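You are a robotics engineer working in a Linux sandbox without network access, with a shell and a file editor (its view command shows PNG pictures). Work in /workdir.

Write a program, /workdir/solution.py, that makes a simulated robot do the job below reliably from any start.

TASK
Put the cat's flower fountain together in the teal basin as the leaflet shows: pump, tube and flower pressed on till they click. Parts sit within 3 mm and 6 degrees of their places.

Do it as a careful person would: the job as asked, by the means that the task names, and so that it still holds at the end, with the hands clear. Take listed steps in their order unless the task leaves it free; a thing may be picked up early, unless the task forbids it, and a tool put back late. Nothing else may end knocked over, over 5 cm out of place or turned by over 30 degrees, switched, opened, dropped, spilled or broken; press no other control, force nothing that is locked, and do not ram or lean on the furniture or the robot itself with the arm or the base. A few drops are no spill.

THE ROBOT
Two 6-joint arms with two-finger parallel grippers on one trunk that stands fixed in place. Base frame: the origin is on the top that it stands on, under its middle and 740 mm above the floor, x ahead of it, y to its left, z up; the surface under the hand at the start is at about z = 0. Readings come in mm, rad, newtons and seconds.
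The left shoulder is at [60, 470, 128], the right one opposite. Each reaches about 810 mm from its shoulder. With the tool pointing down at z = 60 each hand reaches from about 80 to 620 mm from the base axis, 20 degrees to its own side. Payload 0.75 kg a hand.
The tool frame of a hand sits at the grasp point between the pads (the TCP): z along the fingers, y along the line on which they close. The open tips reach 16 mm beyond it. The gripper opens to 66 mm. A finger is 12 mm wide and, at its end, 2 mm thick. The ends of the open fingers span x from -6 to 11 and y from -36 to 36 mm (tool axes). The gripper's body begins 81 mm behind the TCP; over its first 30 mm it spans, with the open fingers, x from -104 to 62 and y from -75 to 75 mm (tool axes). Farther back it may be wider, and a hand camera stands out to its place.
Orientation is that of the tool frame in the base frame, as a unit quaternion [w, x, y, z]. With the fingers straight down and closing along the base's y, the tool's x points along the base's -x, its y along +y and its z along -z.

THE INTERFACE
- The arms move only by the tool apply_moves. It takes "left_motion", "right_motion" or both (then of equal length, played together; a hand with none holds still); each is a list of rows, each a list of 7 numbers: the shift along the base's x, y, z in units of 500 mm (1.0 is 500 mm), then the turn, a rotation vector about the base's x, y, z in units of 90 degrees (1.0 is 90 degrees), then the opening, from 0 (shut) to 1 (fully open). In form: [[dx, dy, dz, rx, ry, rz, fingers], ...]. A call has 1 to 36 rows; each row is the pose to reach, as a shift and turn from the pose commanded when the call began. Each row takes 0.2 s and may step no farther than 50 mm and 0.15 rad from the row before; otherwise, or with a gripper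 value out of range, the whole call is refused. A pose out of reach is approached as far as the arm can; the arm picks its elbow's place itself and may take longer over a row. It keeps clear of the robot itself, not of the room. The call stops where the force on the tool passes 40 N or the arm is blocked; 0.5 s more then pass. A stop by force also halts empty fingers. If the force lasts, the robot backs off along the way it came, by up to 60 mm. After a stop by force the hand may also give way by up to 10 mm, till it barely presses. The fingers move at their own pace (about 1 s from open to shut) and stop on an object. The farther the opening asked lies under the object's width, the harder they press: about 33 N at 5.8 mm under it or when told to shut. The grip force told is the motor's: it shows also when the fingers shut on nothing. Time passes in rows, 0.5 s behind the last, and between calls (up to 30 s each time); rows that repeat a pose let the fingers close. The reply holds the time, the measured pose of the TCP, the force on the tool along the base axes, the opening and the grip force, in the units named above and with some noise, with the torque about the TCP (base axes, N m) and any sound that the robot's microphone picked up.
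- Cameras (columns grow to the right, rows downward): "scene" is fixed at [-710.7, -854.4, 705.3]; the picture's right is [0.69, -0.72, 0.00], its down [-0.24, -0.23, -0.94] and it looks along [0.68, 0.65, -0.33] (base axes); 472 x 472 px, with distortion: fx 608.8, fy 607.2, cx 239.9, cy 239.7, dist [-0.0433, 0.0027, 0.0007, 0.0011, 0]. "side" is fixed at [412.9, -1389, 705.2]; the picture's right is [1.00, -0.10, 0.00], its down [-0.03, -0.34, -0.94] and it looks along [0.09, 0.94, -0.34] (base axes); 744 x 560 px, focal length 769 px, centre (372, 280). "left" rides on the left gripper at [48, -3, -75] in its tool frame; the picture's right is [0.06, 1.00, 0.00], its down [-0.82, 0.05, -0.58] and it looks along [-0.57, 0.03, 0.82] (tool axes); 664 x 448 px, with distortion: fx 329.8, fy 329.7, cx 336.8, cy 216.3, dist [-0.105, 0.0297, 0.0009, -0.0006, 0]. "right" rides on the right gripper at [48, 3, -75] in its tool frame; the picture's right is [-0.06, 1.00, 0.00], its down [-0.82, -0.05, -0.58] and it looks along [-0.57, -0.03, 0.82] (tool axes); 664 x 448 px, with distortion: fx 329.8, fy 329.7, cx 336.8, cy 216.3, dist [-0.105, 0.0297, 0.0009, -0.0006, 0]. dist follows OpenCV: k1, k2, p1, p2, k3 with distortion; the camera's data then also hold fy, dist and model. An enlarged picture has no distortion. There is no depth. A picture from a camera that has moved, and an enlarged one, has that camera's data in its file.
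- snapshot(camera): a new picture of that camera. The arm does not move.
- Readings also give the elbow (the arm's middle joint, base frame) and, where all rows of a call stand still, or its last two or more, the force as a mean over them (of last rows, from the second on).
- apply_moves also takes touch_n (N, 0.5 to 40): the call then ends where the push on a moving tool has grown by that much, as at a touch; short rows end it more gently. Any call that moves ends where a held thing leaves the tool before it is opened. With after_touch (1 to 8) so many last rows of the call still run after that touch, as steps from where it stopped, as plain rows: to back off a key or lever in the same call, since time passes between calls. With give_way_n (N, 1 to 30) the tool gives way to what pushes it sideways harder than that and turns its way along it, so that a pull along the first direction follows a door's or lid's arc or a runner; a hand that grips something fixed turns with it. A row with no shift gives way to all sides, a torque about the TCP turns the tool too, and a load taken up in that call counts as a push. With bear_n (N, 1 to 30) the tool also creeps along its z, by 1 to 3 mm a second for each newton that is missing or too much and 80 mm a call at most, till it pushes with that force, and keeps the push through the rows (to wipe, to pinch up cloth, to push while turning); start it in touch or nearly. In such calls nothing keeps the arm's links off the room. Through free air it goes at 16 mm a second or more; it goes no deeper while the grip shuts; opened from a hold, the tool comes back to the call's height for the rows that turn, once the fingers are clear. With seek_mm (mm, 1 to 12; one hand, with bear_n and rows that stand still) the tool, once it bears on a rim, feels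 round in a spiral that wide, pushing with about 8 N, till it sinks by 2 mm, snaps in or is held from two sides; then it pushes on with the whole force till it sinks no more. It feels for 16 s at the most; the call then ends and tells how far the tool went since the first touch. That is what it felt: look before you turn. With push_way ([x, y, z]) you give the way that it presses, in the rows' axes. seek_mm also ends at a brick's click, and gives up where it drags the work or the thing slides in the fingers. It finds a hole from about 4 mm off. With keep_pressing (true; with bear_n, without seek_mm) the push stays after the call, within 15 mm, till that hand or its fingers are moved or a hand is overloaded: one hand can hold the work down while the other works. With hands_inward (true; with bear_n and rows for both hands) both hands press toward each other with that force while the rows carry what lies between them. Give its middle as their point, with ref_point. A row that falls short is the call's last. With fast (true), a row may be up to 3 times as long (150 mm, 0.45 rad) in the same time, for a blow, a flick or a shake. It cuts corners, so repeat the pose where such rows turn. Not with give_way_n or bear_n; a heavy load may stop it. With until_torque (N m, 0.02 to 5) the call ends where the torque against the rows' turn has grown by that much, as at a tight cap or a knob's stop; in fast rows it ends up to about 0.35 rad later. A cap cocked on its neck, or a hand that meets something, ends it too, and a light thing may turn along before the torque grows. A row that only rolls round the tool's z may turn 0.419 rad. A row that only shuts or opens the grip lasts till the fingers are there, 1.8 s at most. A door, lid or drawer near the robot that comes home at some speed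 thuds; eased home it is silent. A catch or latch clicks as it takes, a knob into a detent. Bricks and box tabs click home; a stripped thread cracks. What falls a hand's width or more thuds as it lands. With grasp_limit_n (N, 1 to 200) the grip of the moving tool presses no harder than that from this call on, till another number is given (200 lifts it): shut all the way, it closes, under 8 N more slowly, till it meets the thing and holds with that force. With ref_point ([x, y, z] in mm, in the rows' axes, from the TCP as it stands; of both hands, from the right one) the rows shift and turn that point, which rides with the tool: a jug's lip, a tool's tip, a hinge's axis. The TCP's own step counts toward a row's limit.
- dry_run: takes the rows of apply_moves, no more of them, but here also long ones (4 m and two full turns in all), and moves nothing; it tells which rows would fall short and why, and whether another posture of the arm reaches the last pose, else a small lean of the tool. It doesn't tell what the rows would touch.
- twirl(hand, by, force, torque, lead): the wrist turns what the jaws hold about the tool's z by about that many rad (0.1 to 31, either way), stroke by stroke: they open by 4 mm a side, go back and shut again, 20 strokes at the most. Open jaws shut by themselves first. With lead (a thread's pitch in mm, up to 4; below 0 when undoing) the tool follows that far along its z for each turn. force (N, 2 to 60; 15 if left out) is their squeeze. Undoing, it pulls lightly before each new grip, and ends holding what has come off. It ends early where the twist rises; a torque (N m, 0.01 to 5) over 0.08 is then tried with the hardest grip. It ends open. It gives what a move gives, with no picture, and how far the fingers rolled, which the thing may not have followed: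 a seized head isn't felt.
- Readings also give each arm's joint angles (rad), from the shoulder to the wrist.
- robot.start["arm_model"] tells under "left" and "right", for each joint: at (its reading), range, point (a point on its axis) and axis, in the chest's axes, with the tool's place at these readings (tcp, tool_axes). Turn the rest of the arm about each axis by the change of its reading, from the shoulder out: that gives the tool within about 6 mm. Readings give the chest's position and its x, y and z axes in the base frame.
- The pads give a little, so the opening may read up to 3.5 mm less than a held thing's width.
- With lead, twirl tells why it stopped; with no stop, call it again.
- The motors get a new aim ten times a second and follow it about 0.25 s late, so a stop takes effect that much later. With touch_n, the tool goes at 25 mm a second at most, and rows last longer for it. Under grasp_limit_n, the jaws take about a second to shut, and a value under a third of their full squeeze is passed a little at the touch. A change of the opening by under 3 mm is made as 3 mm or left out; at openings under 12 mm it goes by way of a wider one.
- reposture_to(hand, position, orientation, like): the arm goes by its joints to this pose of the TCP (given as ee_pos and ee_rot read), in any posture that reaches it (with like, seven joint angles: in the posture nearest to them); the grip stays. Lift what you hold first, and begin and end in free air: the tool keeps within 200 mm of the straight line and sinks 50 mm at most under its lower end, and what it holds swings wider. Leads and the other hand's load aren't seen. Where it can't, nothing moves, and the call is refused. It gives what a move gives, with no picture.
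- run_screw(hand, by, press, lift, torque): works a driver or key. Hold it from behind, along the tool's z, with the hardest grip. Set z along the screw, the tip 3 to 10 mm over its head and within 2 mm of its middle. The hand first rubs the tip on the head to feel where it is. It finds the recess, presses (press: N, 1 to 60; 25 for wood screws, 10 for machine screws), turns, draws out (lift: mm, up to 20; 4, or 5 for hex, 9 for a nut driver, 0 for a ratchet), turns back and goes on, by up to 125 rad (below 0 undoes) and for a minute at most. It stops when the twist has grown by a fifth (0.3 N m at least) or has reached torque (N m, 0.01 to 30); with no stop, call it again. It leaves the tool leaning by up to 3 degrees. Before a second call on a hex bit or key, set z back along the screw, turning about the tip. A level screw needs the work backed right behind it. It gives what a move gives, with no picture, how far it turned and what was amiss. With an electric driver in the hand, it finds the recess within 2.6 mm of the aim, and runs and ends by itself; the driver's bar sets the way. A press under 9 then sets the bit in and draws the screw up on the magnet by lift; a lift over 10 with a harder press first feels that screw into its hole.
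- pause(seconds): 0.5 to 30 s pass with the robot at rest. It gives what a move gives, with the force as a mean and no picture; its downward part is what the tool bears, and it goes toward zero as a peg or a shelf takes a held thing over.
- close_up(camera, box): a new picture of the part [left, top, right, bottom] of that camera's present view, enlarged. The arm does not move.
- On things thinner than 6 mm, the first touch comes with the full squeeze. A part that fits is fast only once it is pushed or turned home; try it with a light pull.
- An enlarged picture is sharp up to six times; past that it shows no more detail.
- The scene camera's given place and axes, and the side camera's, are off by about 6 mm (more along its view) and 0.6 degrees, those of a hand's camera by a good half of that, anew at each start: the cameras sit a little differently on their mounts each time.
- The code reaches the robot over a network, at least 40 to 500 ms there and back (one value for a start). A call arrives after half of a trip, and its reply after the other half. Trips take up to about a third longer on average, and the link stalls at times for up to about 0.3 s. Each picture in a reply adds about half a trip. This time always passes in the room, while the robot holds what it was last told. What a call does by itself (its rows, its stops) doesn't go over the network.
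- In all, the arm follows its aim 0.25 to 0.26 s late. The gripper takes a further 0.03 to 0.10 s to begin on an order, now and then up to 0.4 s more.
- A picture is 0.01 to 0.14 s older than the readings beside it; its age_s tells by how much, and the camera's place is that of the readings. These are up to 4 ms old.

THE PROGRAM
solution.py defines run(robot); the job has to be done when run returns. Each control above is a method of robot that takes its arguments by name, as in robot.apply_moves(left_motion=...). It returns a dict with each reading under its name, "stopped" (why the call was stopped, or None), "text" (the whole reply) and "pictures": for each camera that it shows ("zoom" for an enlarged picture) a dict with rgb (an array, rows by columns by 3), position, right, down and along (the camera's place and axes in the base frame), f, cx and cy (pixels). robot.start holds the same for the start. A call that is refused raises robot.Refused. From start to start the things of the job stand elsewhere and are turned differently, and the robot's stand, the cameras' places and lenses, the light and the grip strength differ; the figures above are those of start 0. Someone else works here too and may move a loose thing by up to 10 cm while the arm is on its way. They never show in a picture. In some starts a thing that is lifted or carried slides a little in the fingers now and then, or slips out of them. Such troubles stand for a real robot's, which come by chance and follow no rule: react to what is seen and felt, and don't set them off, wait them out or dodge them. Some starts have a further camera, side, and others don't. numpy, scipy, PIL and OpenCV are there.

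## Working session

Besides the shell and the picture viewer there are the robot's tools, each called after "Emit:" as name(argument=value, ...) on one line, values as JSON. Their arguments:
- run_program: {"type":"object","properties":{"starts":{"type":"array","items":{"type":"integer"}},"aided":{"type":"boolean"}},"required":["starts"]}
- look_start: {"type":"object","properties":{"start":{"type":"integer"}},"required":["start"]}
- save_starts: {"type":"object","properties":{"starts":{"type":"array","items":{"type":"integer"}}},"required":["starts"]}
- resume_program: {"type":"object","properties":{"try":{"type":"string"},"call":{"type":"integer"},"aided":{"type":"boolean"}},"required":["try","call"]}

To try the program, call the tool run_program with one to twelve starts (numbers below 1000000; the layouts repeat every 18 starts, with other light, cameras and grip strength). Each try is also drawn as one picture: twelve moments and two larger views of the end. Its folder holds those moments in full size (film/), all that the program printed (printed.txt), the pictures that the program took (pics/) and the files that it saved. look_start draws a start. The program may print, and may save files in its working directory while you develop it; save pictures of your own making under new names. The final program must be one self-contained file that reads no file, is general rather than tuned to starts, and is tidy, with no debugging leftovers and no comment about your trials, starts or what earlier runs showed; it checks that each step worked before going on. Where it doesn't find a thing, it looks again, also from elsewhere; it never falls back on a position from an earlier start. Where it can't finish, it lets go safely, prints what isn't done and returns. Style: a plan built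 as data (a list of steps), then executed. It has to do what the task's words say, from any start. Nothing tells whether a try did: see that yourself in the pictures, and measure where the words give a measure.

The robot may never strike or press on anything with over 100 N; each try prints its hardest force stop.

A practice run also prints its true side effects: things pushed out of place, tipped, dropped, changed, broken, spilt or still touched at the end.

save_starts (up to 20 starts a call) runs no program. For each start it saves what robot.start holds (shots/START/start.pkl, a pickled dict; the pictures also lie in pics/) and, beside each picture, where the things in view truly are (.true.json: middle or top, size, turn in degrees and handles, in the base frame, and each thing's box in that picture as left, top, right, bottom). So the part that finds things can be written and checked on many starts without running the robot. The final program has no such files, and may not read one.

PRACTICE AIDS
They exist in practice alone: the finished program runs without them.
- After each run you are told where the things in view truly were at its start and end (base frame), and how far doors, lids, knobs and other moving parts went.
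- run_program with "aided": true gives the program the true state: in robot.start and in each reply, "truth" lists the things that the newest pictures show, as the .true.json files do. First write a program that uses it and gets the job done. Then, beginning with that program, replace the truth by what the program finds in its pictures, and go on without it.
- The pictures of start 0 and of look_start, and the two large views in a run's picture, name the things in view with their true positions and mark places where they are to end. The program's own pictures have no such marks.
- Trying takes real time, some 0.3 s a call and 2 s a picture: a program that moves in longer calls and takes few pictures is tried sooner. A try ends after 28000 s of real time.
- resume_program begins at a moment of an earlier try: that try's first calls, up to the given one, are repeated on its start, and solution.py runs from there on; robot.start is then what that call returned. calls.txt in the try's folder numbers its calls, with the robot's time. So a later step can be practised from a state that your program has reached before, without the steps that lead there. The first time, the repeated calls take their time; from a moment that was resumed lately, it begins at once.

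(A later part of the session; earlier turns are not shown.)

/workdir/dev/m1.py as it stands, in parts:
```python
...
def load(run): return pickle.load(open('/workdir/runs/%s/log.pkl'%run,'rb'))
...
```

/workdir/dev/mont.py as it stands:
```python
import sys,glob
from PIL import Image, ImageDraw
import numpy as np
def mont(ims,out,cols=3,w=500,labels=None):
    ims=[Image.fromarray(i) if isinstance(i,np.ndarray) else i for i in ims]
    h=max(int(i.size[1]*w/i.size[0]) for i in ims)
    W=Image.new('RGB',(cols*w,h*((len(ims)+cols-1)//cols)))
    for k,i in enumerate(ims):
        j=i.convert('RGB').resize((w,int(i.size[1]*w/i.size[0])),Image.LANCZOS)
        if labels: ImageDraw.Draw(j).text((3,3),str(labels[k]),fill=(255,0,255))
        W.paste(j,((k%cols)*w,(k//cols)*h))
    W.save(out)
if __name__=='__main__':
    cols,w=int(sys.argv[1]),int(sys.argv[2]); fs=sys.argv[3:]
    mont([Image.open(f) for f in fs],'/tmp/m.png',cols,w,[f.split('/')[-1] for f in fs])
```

Emit:
run_program(starts=[175,176,177,178,179,180,181,182,183,184,185,186])

```text
start 175: the program ran to its end; ended at 570 s after 333 calls; force stops 0; side effects: none; picture: runs/050_start175/film.png
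truly, at the start (base frame, mm): fountain basin middle [260.0, 9.0, 39.0], turned -89.0 degrees; foam collar middle [264.0, 154.0, 19.0], turned -89.0 degrees; filter dish middle [354.0, 283.0, 18.0], turned -89.0 degrees; charcoal pod middle [189.0, -115.0, 15.0], turned -89.0 degrees; charcoal pod middle [268.0, -133.0, 15.0], turned -89.0 degrees; drinking disc middle [367.0, -261.0, 21.0], turned -89.0 degrees; fountain pump middle [184.0, 129.0, 30.0], turned -89.0 degrees; riser tube middle [193.0, 202.0, 42.0], turned -89.0 degrees; flower spout middle [203.0, -205.0, 24.0], turned -89.0 degrees; flower fountain board middle [302.0, 10.0, 12.0], turned -89.0 degrees; resin cartridge middle [422.0, -205.0, -142.0], turned -90.0 degrees; filter base middle [366.0, 70.0, -141.0], turned -90.0 degrees; flower fountain leaflet middle [654.0, 366.0, 133.0], turned -90.0 degrees; water purifier board middle [310.0, 70.0, -168.0], turned -90.0 degrees; green t-shirt middle [361.0, -502.0, 32.0], its own corners (two of the hem, then the upper outer ends) [[365.0, -581.0, 1.0], [357.0, -509.0, 1.0], [459.0, -453.0, 1.0], [284.0, -557.0, 1.0]], the middle of its top edge [383.0, -418.0, 5.0], 20% lying open
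truly, at the end (base frame, mm): fountain basin middle [260.0, 9.0, 39.0], turned -89.0 degrees; foam collar middle [260.0, 9.0, 34.0], turned -83.0 degrees; filter dish middle [259.0, 8.0, 64.0], turned -86.0 degrees; charcoal pod middle [262.0, -35.0, 64.0], turned -86.0 degrees; charcoal pod middle [256.0, 52.0, 64.0], turned -86.0 degrees; drinking disc middle [259.0, 9.0, 86.0], turned -88.0 degrees; fountain pump middle [260.0, 9.0, 38.0], turned -88.0 degrees; riser tube middle [260.0, 9.0, 80.0], turned -83.0 degrees; flower spout middle [260.0, 9.0, 119.0], turned -89.0 degrees; green t-shirt middle [361.0, -502.0, 32.0], its own corners (two of the hem, then the upper outer ends) [[365.0, -581.0, 1.0], [357.0, -509.0, 1.0], [459.0, -453.0, 1.0], [284.0, -557.0, 1.0]], the middle of its top edge [383.0, -418.0, 5.0], 20% lying open; flower fountain leaflet middle [654.0, 366.0, 133.0], turned -90.0 degrees; resin cartridge middle [422.0, -205.0, -142.0], turned -90.0 degrees; flower fountain board middle [302.0, 10.0, 12.0], turned -89.0 degrees
truly, parts that move: brown carton back bottom flap turns from 90 (shut) to 0 (open) degrees: 0 at the start, 0 to 0 on the way, 0 at the end; brown carton front bottom flap turns from 90 (shut) to 0 (open) degrees: 0 at the start, 0 to 0 on the way, 0 at the end; brown carton left bottom flap turns from 90 (shut) to 0 (open) degrees: 0 at the start, 0 to 0 on the way, 0 at the end
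The fountain is put together.

start 176: the program ran to its end; ended at 523 s after 324 calls; force stops 0; side effects: none; picture: runs/050_start176/film.png
truly, at the start (base frame, mm): fountain basin middle [248.0, 10.0, 39.0], turned -90.0 degrees; foam collar middle [255.0, 155.0, 19.0], turned -90.0 degrees; filter dish middle [348.0, 282.0, 18.0], turned -90.0 degrees; charcoal pod middle [175.0, -112.0, 15.0], turned -90.0 degrees; charcoal pod middle [253.0, -132.0, 15.0], turned -90.0 degrees; drinking disc middle [349.0, -262.0, 21.0], turned -90.0 degrees; fountain pump middle [174.0, 132.0, 30.0], turned -90.0 degrees; riser tube middle [185.0, 205.0, 42.0], turned -90.0 degrees; flower spout middle [186.0, -202.0, 24.0], turned -90.0 degrees; flower fountain board middle [290.0, 10.0, 12.0], turned -90.0 degrees; flower fountain leaflet middle [644.0, 367.0, 133.0], turned -88.0 degrees
truly, at the end (base frame, mm): fountain basin middle [248.0, 10.0, 39.0], turned -90.0 degrees; foam collar middle [248.0, 10.0, 34.0], turned -88.0 degrees; filter dish middle [248.0, 9.0, 64.0], turned -92.0 degrees; charcoal pod middle [247.0, -33.0, 64.0], turned -91.0 degrees; charcoal pod middle [249.0, 52.0, 64.0], turned -89.0 degrees; drinking disc middle [247.0, 11.0, 86.0], turned -90.0 degrees; fountain pump middle [248.0, 10.0, 38.0], turned -90.0 degrees; riser tube middle [248.0, 10.0, 80.0], turned -88.0 degrees; flower spout middle [248.0, 10.0, 119.0], turned -90.0 degrees; green t-shirt middle [361.0, -502.0, 32.0], its own corners (two of the hem, then the upper outer ends) [[365.0, -581.0, 1.0], [357.0, -509.0, 1.0], [459.0, -453.0, 1.0], [284.0, -557.0, 1.0]], the middle of its top edge [383.0, -418.0, 5.0], 20% lying open; flower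 fountain leaflet middle [644.0, 367.0, 133.0], turned -88.0 degrees; flower fountain board middle [290.0, 10.0, 12.0], turned -90.0 degrees
The fountain is put together.

start 177: the program ran to its end; ended at 474 s after 295 calls; force stops 0; side effects: none; picture: runs/050_start177/film.png
truly, at the start (base frame, mm): fountain basin middle [260.0, 14.0, 39.0], turned -91.0 degrees; foam collar middle [270.0, 158.0, 19.0], turned -91.0 degrees; filter dish middle [365.0, 284.0, 18.0], turned -91.0 degrees; charcoal pod middle [184.0, -107.0, 15.0], turned -91.0 degrees; charcoal pod middle [262.0, -128.0, 15.0], turned -91.0 degrees; drinking disc middle [356.0, -260.0, 21.0], turned -91.0 degrees; fountain pump middle [189.0, 137.0, 30.0], turned -91.0 degrees; riser tube middle [201.0, 210.0, 42.0], turned -91.0 degrees; flower spout middle [194.0, -197.0, 24.0], turned -91.0 degrees; flower fountain board middle [302.0, 13.0, 12.0], turned -91.0 degrees; green t-shirt middle [361.0, -502.0, 32.0], its own corners (two of the hem, then the upper outer ends) [[365.0, -581.0, 1.0], [357.0, -509.0, 1.0], [459.0, -453.0, 1.0], [284.0, -557.0, 1.0]], the middle of its top edge [383.0, -418.0, 5.0], 20% lying open; flower fountain leaflet middle [662.0, 356.0, 133.0], turned -92.0 degrees
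truly, at the end (base frame, mm): fountain basin middle [260.0, 13.0, 39.0], turned -91.0 degrees; foam collar middle [260.0, 14.0, 34.0], turned -92.0 degrees; filter dish middle [260.0, 12.0, 64.0], turned -94.0 degrees; charcoal pod middle [263.0, 55.0, 64.0], turned -94.0 degrees; charcoal pod middle [257.0, -30.0, 64.0], turned -94.0 degrees; drinking disc middle [260.0, 12.0, 86.0], turned -92.0 degrees; fountain pump middle [260.0, 13.0, 38.0], turned -91.0 degrees; riser tube middle [260.0, 13.0, 80.0], turned -86.0 degrees; flower spout middle [260.0, 13.0, 119.0], turned -90.0 degrees; green t-shirt middle [361.0, -502.0, 32.0], its own corners (two of the hem, then the upper outer ends) [[365.0, -581.0, 1.0], [357.0, -509.0, 1.0], [459.0, -453.0, 1.0], [284.0, -557.0, 1.0]], the middle of its top edge [383.0, -418.0, 5.0], 20% lying open; flower fountain leaflet middle [662.0, 356.0, 133.0], turned -92.0 degrees; flower fountain board middle [302.0, 13.0, 12.0], turned -91.0 degrees
The fountain is put together.

start 178: the program ran to its end; ended at 439 s after 323 calls; force stops 0; side effects: none; picture: runs/050_start178/film.png
truly, at the start (base frame, mm): fountain basin middle [212.0, 41.0, 39.0], turned -97.0 degrees; foam collar middle [237.0, 184.0, 19.0], turned -97.0 degrees; filter dish middle [345.0, 299.0, 18.0], turned -97.0 degrees; charcoal pod middle [123.0, -71.0, 15.0], turned -97.0 degrees; charcoal pod middle [198.0, -100.0, 15.0], turned -97.0 degrees; drinking disc middle [277.0, -241.0, 21.0], turned -97.0 degrees; fountain pump middle [153.0, 172.0, 30.0], turned -97.0 degrees; riser tube middle [173.0, 243.0, 42.0], turned -97.0 degrees; flower spout middle [123.0, -161.0, 24.0], turned -97.0 degrees; flower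 fountain board middle [254.0, 36.0, 12.0], turned -97.0 degrees; flower fountain leaflet middle [602.0, 409.0, 133.0], turned -94.0 degrees
truly, at the end (base frame, mm): fountain basin middle [212.0, 41.0, 39.0], turned -97.0 degrees; foam collar middle [212.0, 41.0, 34.0], turned -79.0 degrees; filter dish middle [212.0, 40.0, 64.0], turned -98.0 degrees; charcoal pod middle [218.0, 83.0, 64.0], turned -96.0 degrees; charcoal pod middle [205.0, -2.0, 64.0], turned -96.0 degrees; drinking disc middle [211.0, 41.0, 86.0], turned -91.0 degrees; fountain pump middle [212.0, 41.0, 38.0], turned -99.0 degrees; riser tube middle [212.0, 41.0, 80.0], turned -111.0 degrees; flower spout middle [212.0, 41.0, 119.0], turned -96.0 degrees; green t-shirt middle [311.0, -452.0, 32.0], its own corners (two of the hem, then the upper outer ends) [[315.0, -531.0, 1.0], [307.0, -459.0, 1.0], [409.0, -403.0, 1.0], [234.0, -507.0, 1.0]], the middle of its top edge [333.0, -368.0, 5.0], 20% lying open; flower fountain leaflet middle [602.0, 409.0, 133.0], turned -94.0 degrees; flower fountain board middle [254.0, 36.0, 12.0], turned -97.0 degrees
At the disc: stopped in row 9 (right hand): the held thing left the tool; the commanded pose is now the measured one
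The fountain is put together.

start 179: the program ran to its end; ended at 584 s after 383 calls; force stops 0; side effects: none; picture: runs/050_start179/film.png
truly, at the start (base frame, mm): fountain basin middle [231.0, 47.0, 39.0], turned -94.0 degrees; foam collar middle [249.0, 191.0, 19.0], turned -94.0 degrees; filter dish middle [351.0, 311.0, 18.0], turned -94.0 degrees; charcoal pod middle [148.0, -69.0, 15.0], turned -94.0 degrees; charcoal pod middle [224.0, -95.0, 15.0], turned -94.0 degrees; drinking disc middle [310.0, -232.0, 21.0], turned -94.0 degrees; fountain pump middle [166.0, 175.0, 30.0], turned -94.0 degrees; riser tube middle [183.0, 247.0, 42.0], turned -94.0 degrees; flower spout middle [152.0, -159.0, 24.0], turned -94.0 degrees; flower fountain board middle [273.0, 44.0, 12.0], turned -94.0 degrees; flower fountain leaflet middle [583.0, 418.0, 133.0], turned -92.0 degrees
truly, at the end (base frame, mm): fountain basin middle [231.0, 47.0, 39.0], turned -94.0 degrees; foam collar middle [231.0, 47.0, 34.0], turned -103.0 degrees; filter dish middle [230.0, 47.0, 64.0], turned -94.0 degrees; charcoal pod middle [232.0, 89.0, 64.0], turned -95.0 degrees; charcoal pod middle [227.0, 4.0, 64.0], turned -101.0 degrees; drinking disc middle [230.0, 47.0, 86.0], turned -94.0 degrees; fountain pump middle [231.0, 47.0, 38.0], turned -94.0 degrees; riser tube middle [231.0, 47.0, 80.0], turned -92.0 degrees; flower spout middle [231.0, 47.0, 119.0], turned -97.0 degrees; green t-shirt middle [311.0, -452.0, 32.0], its own corners (two of the hem, then the upper outer ends) [[315.0, -531.0, 1.0], [307.0, -459.0, 1.0], [409.0, -403.0, 1.0], [234.0, -507.0, 1.0]], the middle of its top edge [333.0, -368.0, 5.0], 20% lying open; flower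 fountain leaflet middle [583.0, 418.0, 133.0], turned -92.0 degrees; flower fountain board middle [273.0, 44.0, 12.0], turned -94.0 degrees
At the dish: stopped in row 10 (left hand): the held thing left the tool; the commanded pose is now the measured one
The fountain is put together.

start 180: the program ran to its end; ended at 399 s after 284 calls; force stops 0; side effects: none; picture: runs/050_start180/film.png
truly, at the start (base frame, mm): fountain basin middle [254.0, -19.0, 39.0], turned -94.0 degrees; foam collar middle [272.0, 125.0, 19.0], turned -94.0 degrees; filter dish middle [374.0, 245.0, 18.0], turned -94.0 degrees; charcoal pod middle [171.0, -135.0, 15.0], turned -94.0 degrees; charcoal pod middle [248.0, -161.0, 15.0], turned -94.0 degrees; drinking disc middle [334.0, -298.0, 21.0], turned -94.0 degrees; fountain pump middle [189.0, 108.0, 30.0], turned -94.0 degrees; riser tube middle [206.0, 180.0, 42.0], turned -94.0 degrees; flower spout middle [176.0, -226.0, 24.0], turned -94.0 degrees; flower fountain board middle [296.0, -22.0, 12.0], turned -94.0 degrees; filter base middle [366.0, 70.0, -141.0], turned -90.0 degrees; water purifier board middle [310.0, 70.0, -168.0], turned -90.0 degrees; green t-shirt middle [361.0, -502.0, 32.0], its own corners (two of the hem, then the upper outer ends) [[365.0, -581.0, 1.0], [357.0, -509.0, 1.0], [459.0, -453.0, 1.0], [284.0, -557.0, 1.0]], the middle of its top edge [383.0, -418.0, 5.0], 20% lying open; flower fountain leaflet middle [658.0, 369.0, 133.0], turned -90.0 degrees; resin cartridge middle [422.0, -205.0, -142.0], turned -90.0 degrees
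truly, at the end (base frame, mm): fountain basin middle [254.0, -19.0, 39.0], turned -94.0 degrees; foam collar middle [254.0, -19.0, 34.0], turned -79.0 degrees; filter dish middle [254.0, -20.0, 64.0], turned -92.0 degrees; charcoal pod middle [255.0, 23.0, 64.0], turned -99.0 degrees; charcoal pod middle [253.0, -62.0, 64.0], turned -96.0 degrees; drinking disc middle [254.0, -20.0, 86.0], turned -96.0 degrees; fountain pump middle [254.0, -19.0, 38.0], turned -101.0 degrees; riser tube middle [254.0, -19.0, 80.0], turned -90.0 degrees; flower spout middle [254.0, -19.0, 119.0], turned -94.0 degrees; green t-shirt middle [361.0, -502.0, 32.0], its own corners (two of the hem, then the upper outer ends) [[365.0, -581.0, 1.0], [357.0, -509.0, 1.0], [459.0, -453.0, 1.0], [284.0, -557.0, 1.0]], the middle of its top edge [383.0, -418.0, 5.0], 20% lying open; flower fountain leaflet middle [658.0, 369.0, 133.0], turned -90.0 degrees; flower fountain board middle [296.0, -22.0, 12.0], turned -94.0 degrees; resin cartridge middle [422.0, -205.0, -142.0], turned -90.0 degrees
truly, parts that move: brown carton back bottom flap turns from 90 (shut) to 0 (open) degrees: 0 at the start, 0 to 0 on the way, 0 at the end; brown carton front bottom flap turns from 90 (shut) to 0 (open) degrees: 0 at the start, 0 to 0 on the way, 0 at the end; brown carton left bottom flap turns from 90 (shut) to 0 (open) degrees: 0 at the start, 0 to 0 on the way, 0 at the end
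The fountain is put together.

start 181: the program ran to its end; ended at 432 s after 277 calls; force stops 0; side effects: none; picture: runs/050_start181/film.png
truly, at the start (base frame, mm): fountain basin middle [217.0, 13.0, 39.0], turned -88.0 degrees; foam collar middle [220.0, 158.0, 19.0], turned -88.0 degrees; filter dish middle [310.0, 288.0, 18.0], turned -88.0 degrees; charcoal pod middle [147.0, -111.0, 15.0], turned -88.0 degrees; charcoal pod middle [225.0, -129.0, 15.0], turned -88.0 degrees; drinking disc middle [325.0, -256.0, 21.0], turned -88.0 degrees; fountain pump middle [140.0, 133.0, 30.0], turned -88.0 degrees; riser tube middle [149.0, 206.0, 42.0], turned -88.0 degrees; flower spout middle [160.0, -201.0, 24.0], turned -88.0 degrees; flower fountain board middle [259.0, 14.0, 12.0], turned -88.0 degrees; flower fountain leaflet middle [558.0, 402.0, 133.0], turned -89.0 degrees; resin cartridge middle [372.0, -155.0, -142.0], turned -90.0 degrees; green t-shirt middle [311.0, -452.0, 32.0], its own corners (two of the hem, then the upper outer ends) [[315.0, -531.0, 1.0], [307.0, -459.0, 1.0], [409.0, -403.0, 1.0], [234.0, -507.0, 1.0]], the middle of its top edge [333.0, -368.0, 5.0], 20% lying open; filter base middle [316.0, 120.0, -141.0], turned -90.0 degrees; filter housing middle [368.0, 392.0, -110.0], turned -90.0 degrees; water purifier board middle [260.0, 120.0, -168.0], turned -90.0 degrees
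truly, at the end (base frame, mm): fountain basin middle [217.0, 13.0, 39.0], turned -88.0 degrees; foam collar middle [217.0, 13.0, 34.0], turned -89.0 degrees; filter dish middle [217.0, 12.0, 64.0], turned -91.0 degrees; charcoal pod middle [216.0, -30.0, 64.0], turned -91.0 degrees; charcoal pod middle [218.0, 56.0, 64.0], turned -90.0 degrees; drinking disc middle [217.0, 13.0, 86.0], turned -90.0 degrees; fountain pump middle [217.0, 13.0, 38.0], turned -90.0 degrees; riser tube middle [217.0, 13.0, 80.0], turned -86.0 degrees; flower spout middle [217.0, 13.0, 119.0], turned -90.0 degrees; green t-shirt middle [311.0, -452.0, 32.0], its own corners (two of the hem, then the upper outer ends) [[315.0, -531.0, 1.0], [307.0, -459.0, 1.0], [409.0, -403.0, 1.0], [234.0, -507.0, 1.0]], the middle of its top edge [333.0, -368.0, 5.0], 20% lying open; flower fountain leaflet middle [558.0, 402.0, 133.0], turned -89.0 degrees; filter housing middle [368.0, 392.0, -110.0], turned -90.0 degrees; flower fountain board middle [259.0, 14.0, 12.0], turned -88.0 degrees; resin cartridge middle [372.0, -155.0, -142.0], turned -90.0 degrees
truly, parts that move: brown carton back bottom flap turns from 90 (shut) to 0 (open) degrees: 0 at the start, 0 to 0 on the way, 0 at the end; brown carton left bottom flap turns from 90 (shut) to 0 (open) degrees: 0 at the start, 0 to 0 on the way, 0 at the end
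The fountain is put together.

start 182: the program ran to its end; ended at 487 s after 343 calls; force stops 0; side effects: none; picture: runs/050_start182/film.png
truly, at the start (base frame, mm): fountain basin middle [236.0, 54.0, 39.0], turned -95.0 degrees; foam collar middle [257.0, 198.0, 19.0], turned -95.0 degrees; filter dish middle [361.0, 316.0, 18.0], turned -95.0 degrees; charcoal pod middle [152.0, -60.0, 15.0], turned -95.0 degrees; charcoal pod middle [227.0, -88.0, 15.0], turned -95.0 degrees; drinking disc middle [311.0, -226.0, 21.0], turned -95.0 degrees; fountain pump middle [174.0, 182.0, 30.0], turned -95.0 degrees; riser tube middle [192.0, 254.0, 42.0], turned -95.0 degrees; flower spout middle [154.0, -151.0, 24.0], turned -95.0 degrees; flower fountain board middle [278.0, 50.0, 12.0], turned -95.0 degrees; flower fountain leaflet middle [589.0, 416.0, 133.0], turned -93.0 degrees; water purifier board middle [260.0, 120.0, -168.0], turned -90.0 degrees
truly, at the end (base frame, mm): fountain basin middle [236.0, 54.0, 39.0], turned -95.0 degrees; foam collar middle [236.0, 54.0, 34.0], turned -82.0 degrees; filter dish middle [235.0, 53.0, 64.0], turned -93.0 degrees; charcoal pod middle [238.0, 97.0, 64.0], turned -95.0 degrees; charcoal pod middle [232.0, 10.0, 64.0], turned -96.0 degrees; drinking disc middle [236.0, 55.0, 86.0], turned -94.0 degrees; riser tube middle [236.0, 54.0, 80.0], turned -92.0 degrees; flower spout middle [236.0, 54.0, 119.0], turned -97.0 degrees; green t-shirt middle [311.0, -452.0, 32.0], its own corners (two of the hem, then the upper outer ends) [[315.0, -531.0, 1.0], [307.0, -459.0, 1.0], [409.0, -403.0, 1.0], [234.0, -507.0, 1.0]], the middle of its top edge [333.0, -368.0, 5.0], 20% lying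 open; flower fountain leaflet middle [589.0, 416.0, 133.0], turned -93.0 degrees; flower fountain board middle [278.0, 50.0, 12.0], turned -95.0 degrees
At the dish: stopped in row 10 (left hand): the held thing left the tool; the commanded pose is now the measured one
The fountain is put together.

start 183: the program ran to its end; ended at 479 s after 320 calls; force stops 0; side effects: none; picture: runs/050_start183/film.png
truly, at the start (base frame, mm): fountain basin middle [274.0, -33.0, 39.0], turned -89.0 degrees; foam collar middle [279.0, 112.0, 19.0], turned -89.0 degrees; filter dish middle [370.0, 241.0, 18.0], turned -89.0 degrees; charcoal pod middle [202.0, -156.0, 15.0], turned -89.0 degrees; charcoal pod middle [280.0, -175.0, 15.0], turned -89.0 degrees; drinking disc middle [379.0, -303.0, 21.0], turned -89.0 degrees; fountain pump middle [198.0, 88.0, 30.0], turned -89.0 degrees; riser tube middle [208.0, 161.0, 42.0], turned -89.0 degrees; flower spout middle [215.0, -246.0, 24.0], turned -89.0 degrees; flower fountain board middle [316.0, -32.0, 12.0], turned -89.0 degrees; green t-shirt middle [361.0, -502.0, 32.0], its own corners (two of the hem, then the upper outer ends) [[365.0, -581.0, 1.0], [357.0, -509.0, 1.0], [459.0, -453.0, 1.0], [284.0, -557.0, 1.0]], the middle of its top edge [383.0, -418.0, 5.0], 20% lying open
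truly, at the end (base frame, mm): fountain basin middle [274.0, -33.0, 39.0], turned -89.0 degrees; foam collar middle [274.0, -33.0, 34.0], turned -90.0 degrees; filter dish middle [274.0, -33.0, 64.0], turned -89.0 degrees; charcoal pod middle [273.0, 10.0, 64.0], turned -90.0 degrees; charcoal pod middle [275.0, -76.0, 64.0], turned -91.0 degrees; drinking disc middle [273.0, -33.0, 86.0], turned -90.0 degrees; fountain pump middle [274.0, -33.0, 38.0], turned -89.0 degrees; riser tube middle [274.0, -33.0, 80.0], turned -85.0 degrees; flower spout middle [274.0, -33.0, 119.0], turned -90.0 degrees; green t-shirt middle [361.0, -502.0, 32.0], its own corners (two of the hem, then the upper outer ends) [[365.0, -581.0, 1.0], [357.0, -509.0, 1.0], [459.0, -453.0, 1.0], [284.0, -557.0, 1.0]], the middle of its top edge [383.0, -418.0, 5.0], 20% lying open; flower fountain leaflet middle [662.0, 367.0, 133.0], turned -91.0 degrees; flower fountain board middle [316.0, -32.0, 12.0], turned -89.0 degrees
At the dish: the dish is no longer where it was
At the dish: the dish is no longer where it was
The fountain is put together.

start 184: the program ran to its end; ended at 648 s after 378 calls; force stops 0; side effects: none; picture: runs/050_start184/film.png
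truly, at the start (base frame, mm): fountain basin middle [269.0, 17.0, 39.0], turned -96.0 degrees; foam collar middle [292.0, 161.0, 19.0], turned -96.0 degrees; filter dish middle [398.0, 277.0, 18.0], turned -96.0 degrees; charcoal pod middle [182.0, -96.0, 15.0], turned -96.0 degrees; charcoal pod middle [258.0, -124.0, 15.0], turned -96.0 degrees; drinking disc middle [339.0, -264.0, 21.0], turned -96.0 degrees; fountain pump middle [209.0, 147.0, 30.0], turned -96.0 degrees; riser tube middle [228.0, 218.0, 42.0], turned -96.0 degrees; flower spout middle [183.0, -187.0, 24.0], turned -96.0 degrees; flower fountain board middle [311.0, 13.0, 12.0], turned -96.0 degrees; resin cartridge middle [422.0, -205.0, -142.0], turned -90.0 degrees; filter base middle [366.0, 70.0, -141.0], turned -90.0 degrees; water purifier board middle [310.0, 70.0, -168.0], turned -90.0 degrees; flower fountain leaflet middle [651.0, 365.0, 133.0], turned -87.0 degrees; green t-shirt middle [361.0, -502.0, 32.0], its own corners (two of the hem, then the upper outer ends) [[365.0, -581.0, 1.0], [357.0, -509.0, 1.0], [459.0, -453.0, 1.0], [284.0, -557.0, 1.0]], the middle of its top edge [383.0, -418.0, 5.0], 20% lying open
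truly, at the end (base frame, mm): fountain basin middle [268.0, 18.0, 39.0], turned -96.0 degrees; foam collar middle [268.0, 18.0, 34.0], turned -163.0 degrees; filter dish middle [268.0, 17.0, 64.0], turned -99.0 degrees; charcoal pod middle [274.0, 59.0, 64.0], turned -99.0 degrees; charcoal pod middle [261.0, -26.0, 64.0], turned -98.0 degrees; drinking disc middle [268.0, 17.0, 86.0], turned -96.0 degrees; fountain pump middle [268.0, 18.0, 38.0], turned -97.0 degrees; riser tube middle [268.0, 18.0, 80.0], turned -85.0 degrees; flower spout middle [268.0, 18.0, 119.0], turned -100.0 degrees; green t-shirt middle [361.0, -502.0, 32.0], its own corners (two of the hem, then the upper outer ends) [[365.0, -581.0, 1.0], [357.0, -509.0, 1.0], [459.0, -453.0, 1.0], [284.0, -557.0, 1.0]], the middle of its top edge [383.0, -418.0, 5.0], 20% lying open; flower fountain leaflet middle [651.0, 365.0, 133.0], turned -87.0 degrees; resin cartridge middle [422.0, -205.0, -142.0], turned -90.0 degrees; flower fountain board middle [311.0, 13.0, 12.0], turned -96.0 degrees
truly, parts that move: brown carton back bottom flap turns from 90 (shut) to 0 (open) degrees: 0 at the start, 0 to 0 on the way, 0 at the end; brown carton front bottom flap turns from 90 (shut) to 0 (open) degrees: 0 at the start, 0 to 0 on the way, 0 at the end; brown carton left bottom flap turns from 90 (shut) to 0 (open) degrees: 0 at the start, 0 to 0 on the way, 0 at the end
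At the collar: the collar is no longer where it was
At the collar: the collar is no longer where it was
The fountain is put together.

start 185: the program ran to its end; ended at 567 s after 340 calls; force stops 0; side effects: none; picture: runs/050_start185/film.png
truly, at the start (base frame, mm): fountain basin middle [271.0, 17.0, 39.0], turned -97.0 degrees; foam collar middle [294.0, 160.0, 19.0], turned -97.0 degrees; filter dish middle [401.0, 276.0, 18.0], turned -97.0 degrees; charcoal pod middle [183.0, -96.0, 15.0], turned -97.0 degrees; charcoal pod middle [259.0, -125.0, 15.0], turned -97.0 degrees; drinking disc middle [339.0, -265.0, 21.0], turned -97.0 degrees; fountain pump middle [211.0, 147.0, 30.0], turned -97.0 degrees; riser tube middle [230.0, 218.0, 42.0], turned -97.0 degrees; flower spout middle [184.0, -186.0, 24.0], turned -97.0 degrees; flower fountain board middle [312.0, 12.0, 12.0], turned -97.0 degrees; flower fountain leaflet middle [635.0, 360.0, 133.0], turned -86.0 degrees
truly, at the end (base frame, mm): fountain basin middle [271.0, 17.0, 39.0], turned -97.0 degrees; foam collar middle [271.0, 17.0, 34.0], turned -79.0 degrees; filter dish middle [270.0, 16.0, 64.0], turned -98.0 degrees; charcoal pod middle [264.0, -27.0, 64.0], turned -99.0 degrees; charcoal pod middle [276.0, 60.0, 64.0], turned -98.0 degrees; drinking disc middle [270.0, 17.0, 86.0], turned -100.0 degrees; fountain pump middle [271.0, 17.0, 38.0], turned -97.0 degrees; riser tube middle [271.0, 17.0, 80.0], turned -97.0 degrees; flower spout middle [271.0, 17.0, 119.0], turned -98.0 degrees; green t-shirt middle [361.0, -502.0, 32.0], its own corners (two of the hem, then the upper outer ends) [[365.0, -581.0, 1.0], [357.0, -509.0, 1.0], [459.0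, -453.0, 1.0], [284.0, -557.0, 1.0]], the middle of its top edge [383.0, -418.0, 5.0], 20% lying open; flower fountain leaflet middle [635.0, 360.0, 133.0], turned -86.0 degrees; flower fountain board middle [312.0, 12.0, 12.0], turned -97.0 degrees
At the disc: stopped in row 6 (right hand): the held thing left the tool; the commanded pose is now the measured one
The fountain is put together.

start 186: the program ran to its end; ended at 408 s after 300 calls; force stops 0; side effects: none; picture: runs/050_start186/film.png
truly, at the start (base frame, mm): fountain basin middle [226.0, 13.0, 39.0], turned -91.0 degrees; foam collar middle [235.0, 158.0, 19.0], turned -91.0 degrees; filter dish middle [329.0, 284.0, 18.0], turned -91.0 degrees; charcoal pod middle [151.0, -108.0, 15.0], turned -91.0 degrees; charcoal pod middle [229.0, -129.0, 15.0], turned -91.0 degrees; drinking disc middle [323.0, -260.0, 21.0], turned -91.0 degrees; fountain pump middle [153.0, 136.0, 30.0], turned -91.0 degrees; riser tube middle [165.0, 209.0, 42.0], turned -91.0 degrees; flower spout middle [161.0, -198.0, 24.0], turned -91.0 degrees; flower fountain board middle [268.0, 13.0, 12.0], turned -91.0 degrees; resin cartridge middle [372.0, -155.0, -142.0], turned -90.0 degrees; green t-shirt middle [311.0, -452.0, 32.0], its own corners (two of the hem, then the upper outer ends) [[315.0, -531.0, 1.0], [307.0, -459.0, 1.0], [409.0, -403.0, 1.0], [234.0, -507.0, 1.0]], the middle of its top edge [333.0, -368.0, 5.0], 20% lying open; flower fountain leaflet middle [578.0, 410.0, 133.0], turned -88.0 degrees; filter base middle [316.0, 120.0, -141.0], turned -90.0 degrees; filter housing middle [368.0, 392.0, -110.0], turned -90.0 degrees
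truly, at the end (base frame, mm): fountain basin middle [226.0, 13.0, 39.0], turned -91.0 degrees; foam collar middle [226.0, 12.0, 34.0], turned -92.0 degrees; filter dish middle [226.0, 12.0, 64.0], turned -93.0 degrees; charcoal pod middle [228.0, 54.0, 64.0], turned -92.0 degrees; charcoal pod middle [224.0, -31.0, 64.0], turned -92.0 degrees; drinking disc middle [226.0, 12.0, 86.0], turned -92.0 degrees; riser tube middle [226.0, 13.0, 80.0], turned -87.0 degrees; flower spout middle [226.0, 13.0, 119.0], turned -88.0 degrees; green t-shirt middle [311.0, -452.0, 32.0], its own corners (two of the hem, then the upper outer ends) [[315.0, -531.0, 1.0], [307.0, -459.0, 1.0], [409.0, -403.0, 1.0], [234.0, -507.0, 1.0]], the middle of its top edge [333.0, -368.0, 5.0], 20% lying open; flower fountain leaflet middle [578.0, 410.0, 133.0], turned -88.0 degrees; filter housing middle [368.0, 392.0, -110.0], turned -90.0 degrees; flower fountain board middle [268.0, 13.0, 12.0], turned -91.0 degrees; resin cartridge middle [372.0, -155.0, -142.0], turned -90.0 degrees
truly, parts that move: brown carton back bottom flap turns from 90 (shut) to 0 (open) degrees: 0 at the start, 0 to 0 on the way, 0 at the end; brown carton left bottom flap turns from 90 (shut) to 0 (open) degrees: 0 at the start, 0 to 0 on the way, 0 at the end
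The fountain is put together.
```

```bash
cd /workdir; cmp solution.py dev/final_050.txt && echo same; cmp solution.py runs/050_start186/solution.py && echo same as run; for s in 175 176 177 178 179 180 181 182 183 184 185 186; do echo "$s: $(cat runs/050_start$s/printed.txt | cut -c1-60 | tr '\n' '|')"; done; ls runs/050_start184/film; ls runs/050_start184/pics | sed -n 20,75p | grep png | tr '\n' ' '
```

```text
same
same as run
175: The fountain is put together.|
176: The fountain is put together.|
177: The fountain is put together.|
178: At the disc: stopped in row 9 (right hand): the held thing l|The fountain is put together.|
179: At the dish: stopped in row 10 (left hand): the held thing l|The fountain is put together.|
180: The fountain is put together.|
181: The fountain is put together.|
182: At the dish: stopped in row 10 (left hand): the held thing l|The fountain is put together.|
183: At the dish: the dish is no longer where it was|At the dish: the dish is no longer where it was|The fountain is put together.|
184: At the collar: the collar is no longer where it was|At the collar: the collar is no longer where it was|The fountain is put together.|
185: At the disc: stopped in row 6 (right hand): the held thing l|The fountain is put together.|
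186: The fountain is put together.|
00_0s.png
01_25s.png
02_62s.png
03_88s.png
04_112s.png
05_142s.png
06_201s.png
07_258s.png
08_320s.png
09_399s.png
10_554s.png
11_648s.png
015_zoom.png 016_zoom.png 017_zoom.png 021_left.png 027_right.png 029_zoom.png 033_right.png 034_zoom.png 036_zoom.png 037_zoom.png 038_zoom.png 042_right.png 043_zoom.png 051_left.png 056_left.png 058_left.png 065_left.png 067_left.png 072_left.png 083_left.png 084_zoom.png 090_left.png 094_left.png 101_left.png 107_left.png 113_right.png 119_left.png 122_left.png 
```

View /workdir/runs/050_start184/film.png

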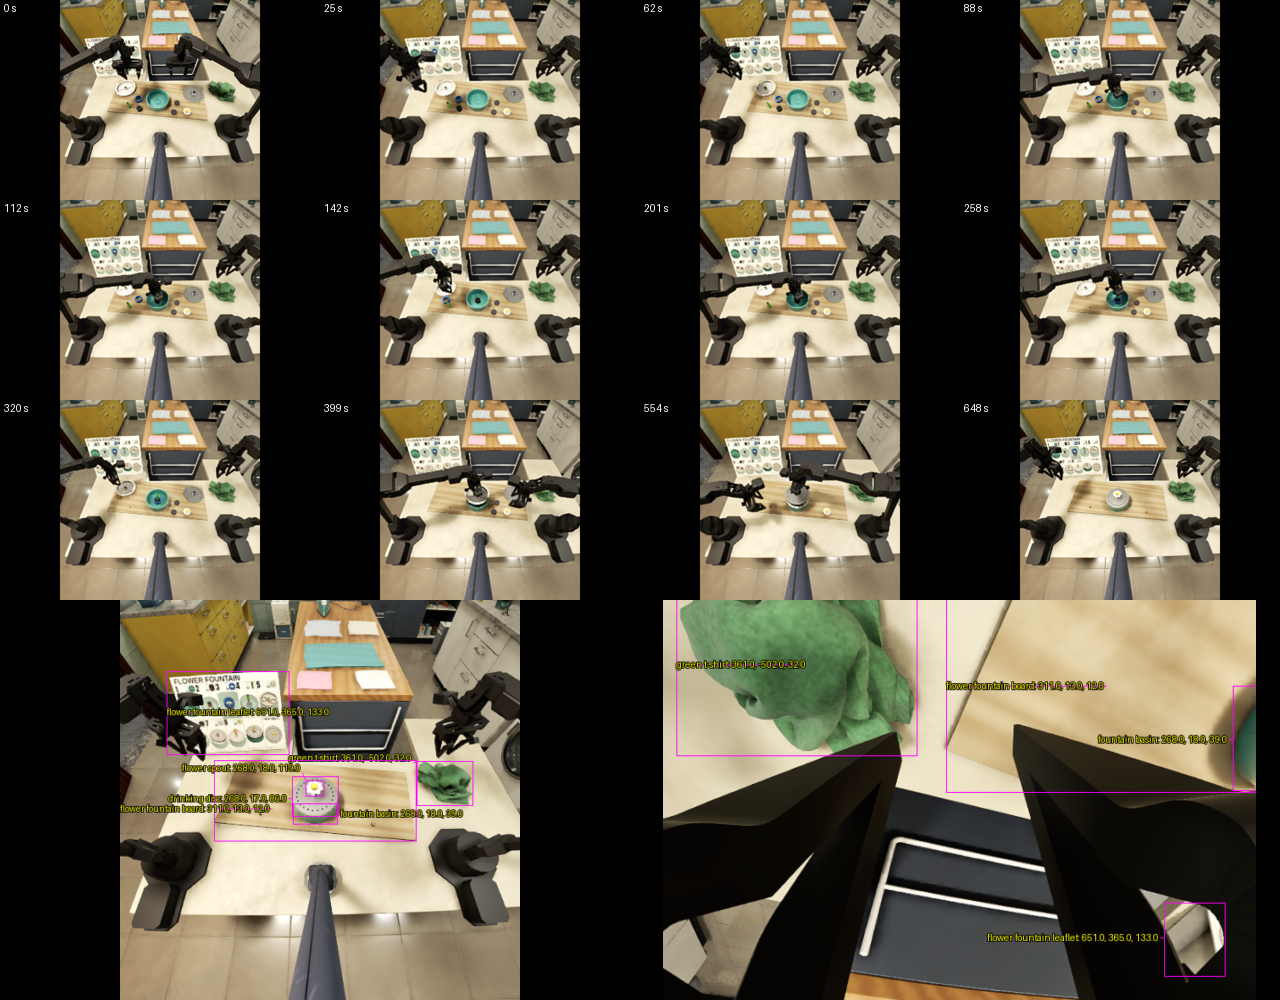

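```bash
cd /workdir; f=""; for s in 175 176 177 178 179 180 181 182 183 184 185 186; do f="$f $(ls runs/050_start$s/pics/*_zoom.png | tail -1)"; done; python3 dev/mont.py 4 340 $f; cp /tmp/m.png /tmp/ends.png; python3 - <<'P'
import glob,json,os
for s,a,b in ((183,125,190),(184,80,135)):
    print(s,[ (os.path.basename(f)[:-5],[round(x) for x in json.load(open(f))['position']]) for f in sorted(glob.glob(f'/workdir/runs/050_start{s}/pics/*_left.json')) if a<=int(os.path.basename(f)[:3])<=b])
P
```

```text
183 [('126_left', [171, 241, 213]), ('132_left', [184, 218, 148]), ('135_left', [182, 221, 158]), ('138_left', [182, 221, 134]), ('145_left', [248, 31, 210]), ('147_left', [251, 26, 202]), ('151_left', [250, 26, 194]), ('163_left', [250, 25, 227]), ('170_left', [335, 321, 172]), ('174_left', [341, 301, 116]), ('181_left', [333, 316, 166]), ('189_left', [251, 292, 167])]
184 [('083_left', [243, 73, 151]), ('090_left', [276, 242, 175]), ('094_left', [282, 222, 121]), ('101_left', [272, 237, 170]), ('107_left', [204, 151, 252]), ('119_left', [291, 163, 350]), ('122_left', [234, 238, 352]), ('128_left', [200, 259, 172]), ('134_left', [227, 258, 118])]
```

View /tmp/ends.png

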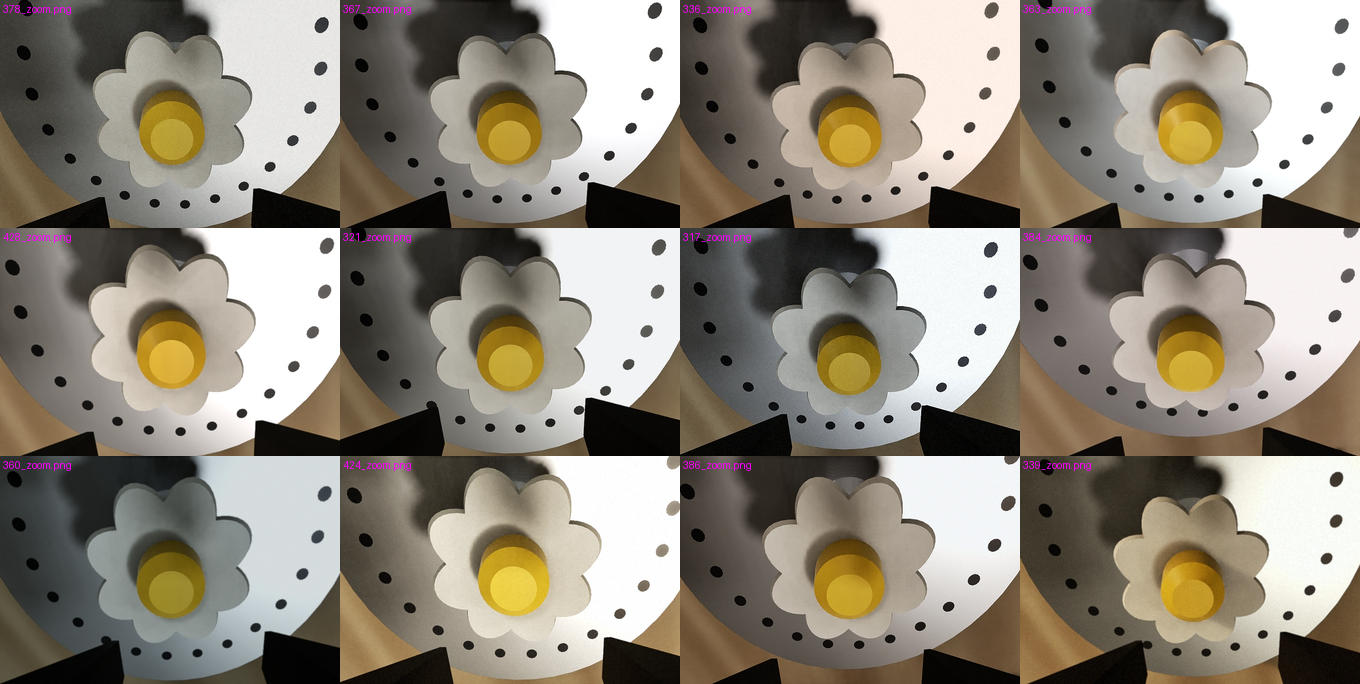

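```bash
cd /workdir; p=runs/050_start183/pics; q=runs/050_start184/pics; python3 dev/mont.py 3 440 $p/170_left.png $p/174_left.png $p/181_left.png $q/090_left.png $q/094_left.png $q/101_left.png
```

```text
(no output)
```

View /tmp/m.png

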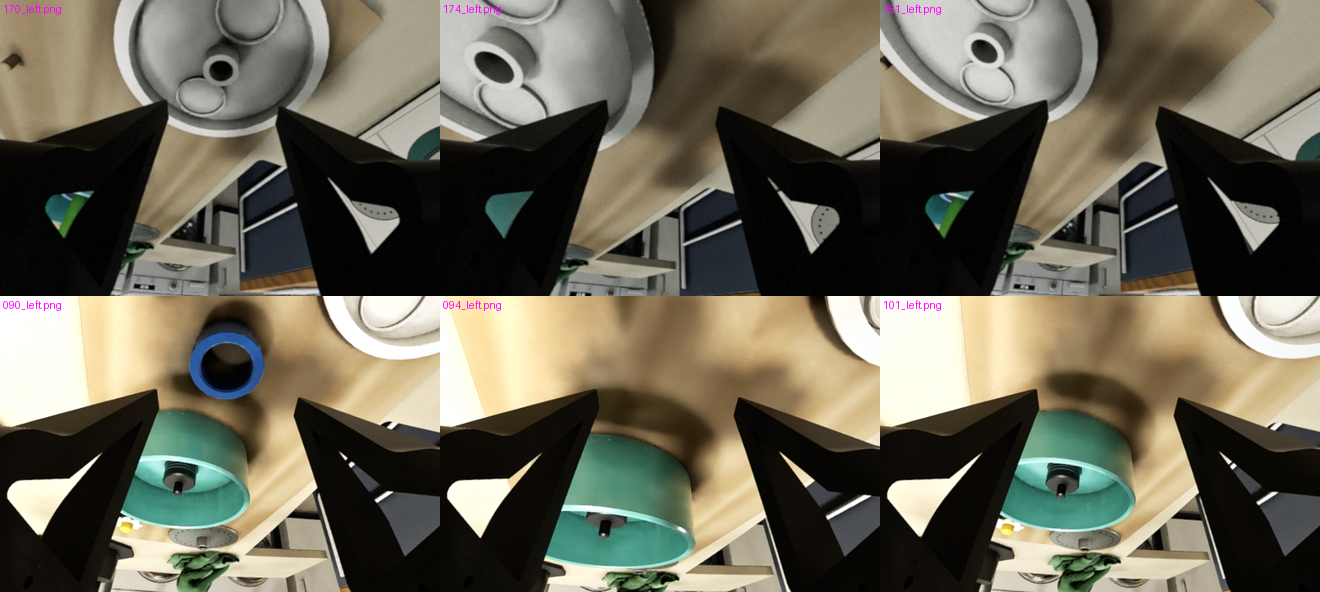

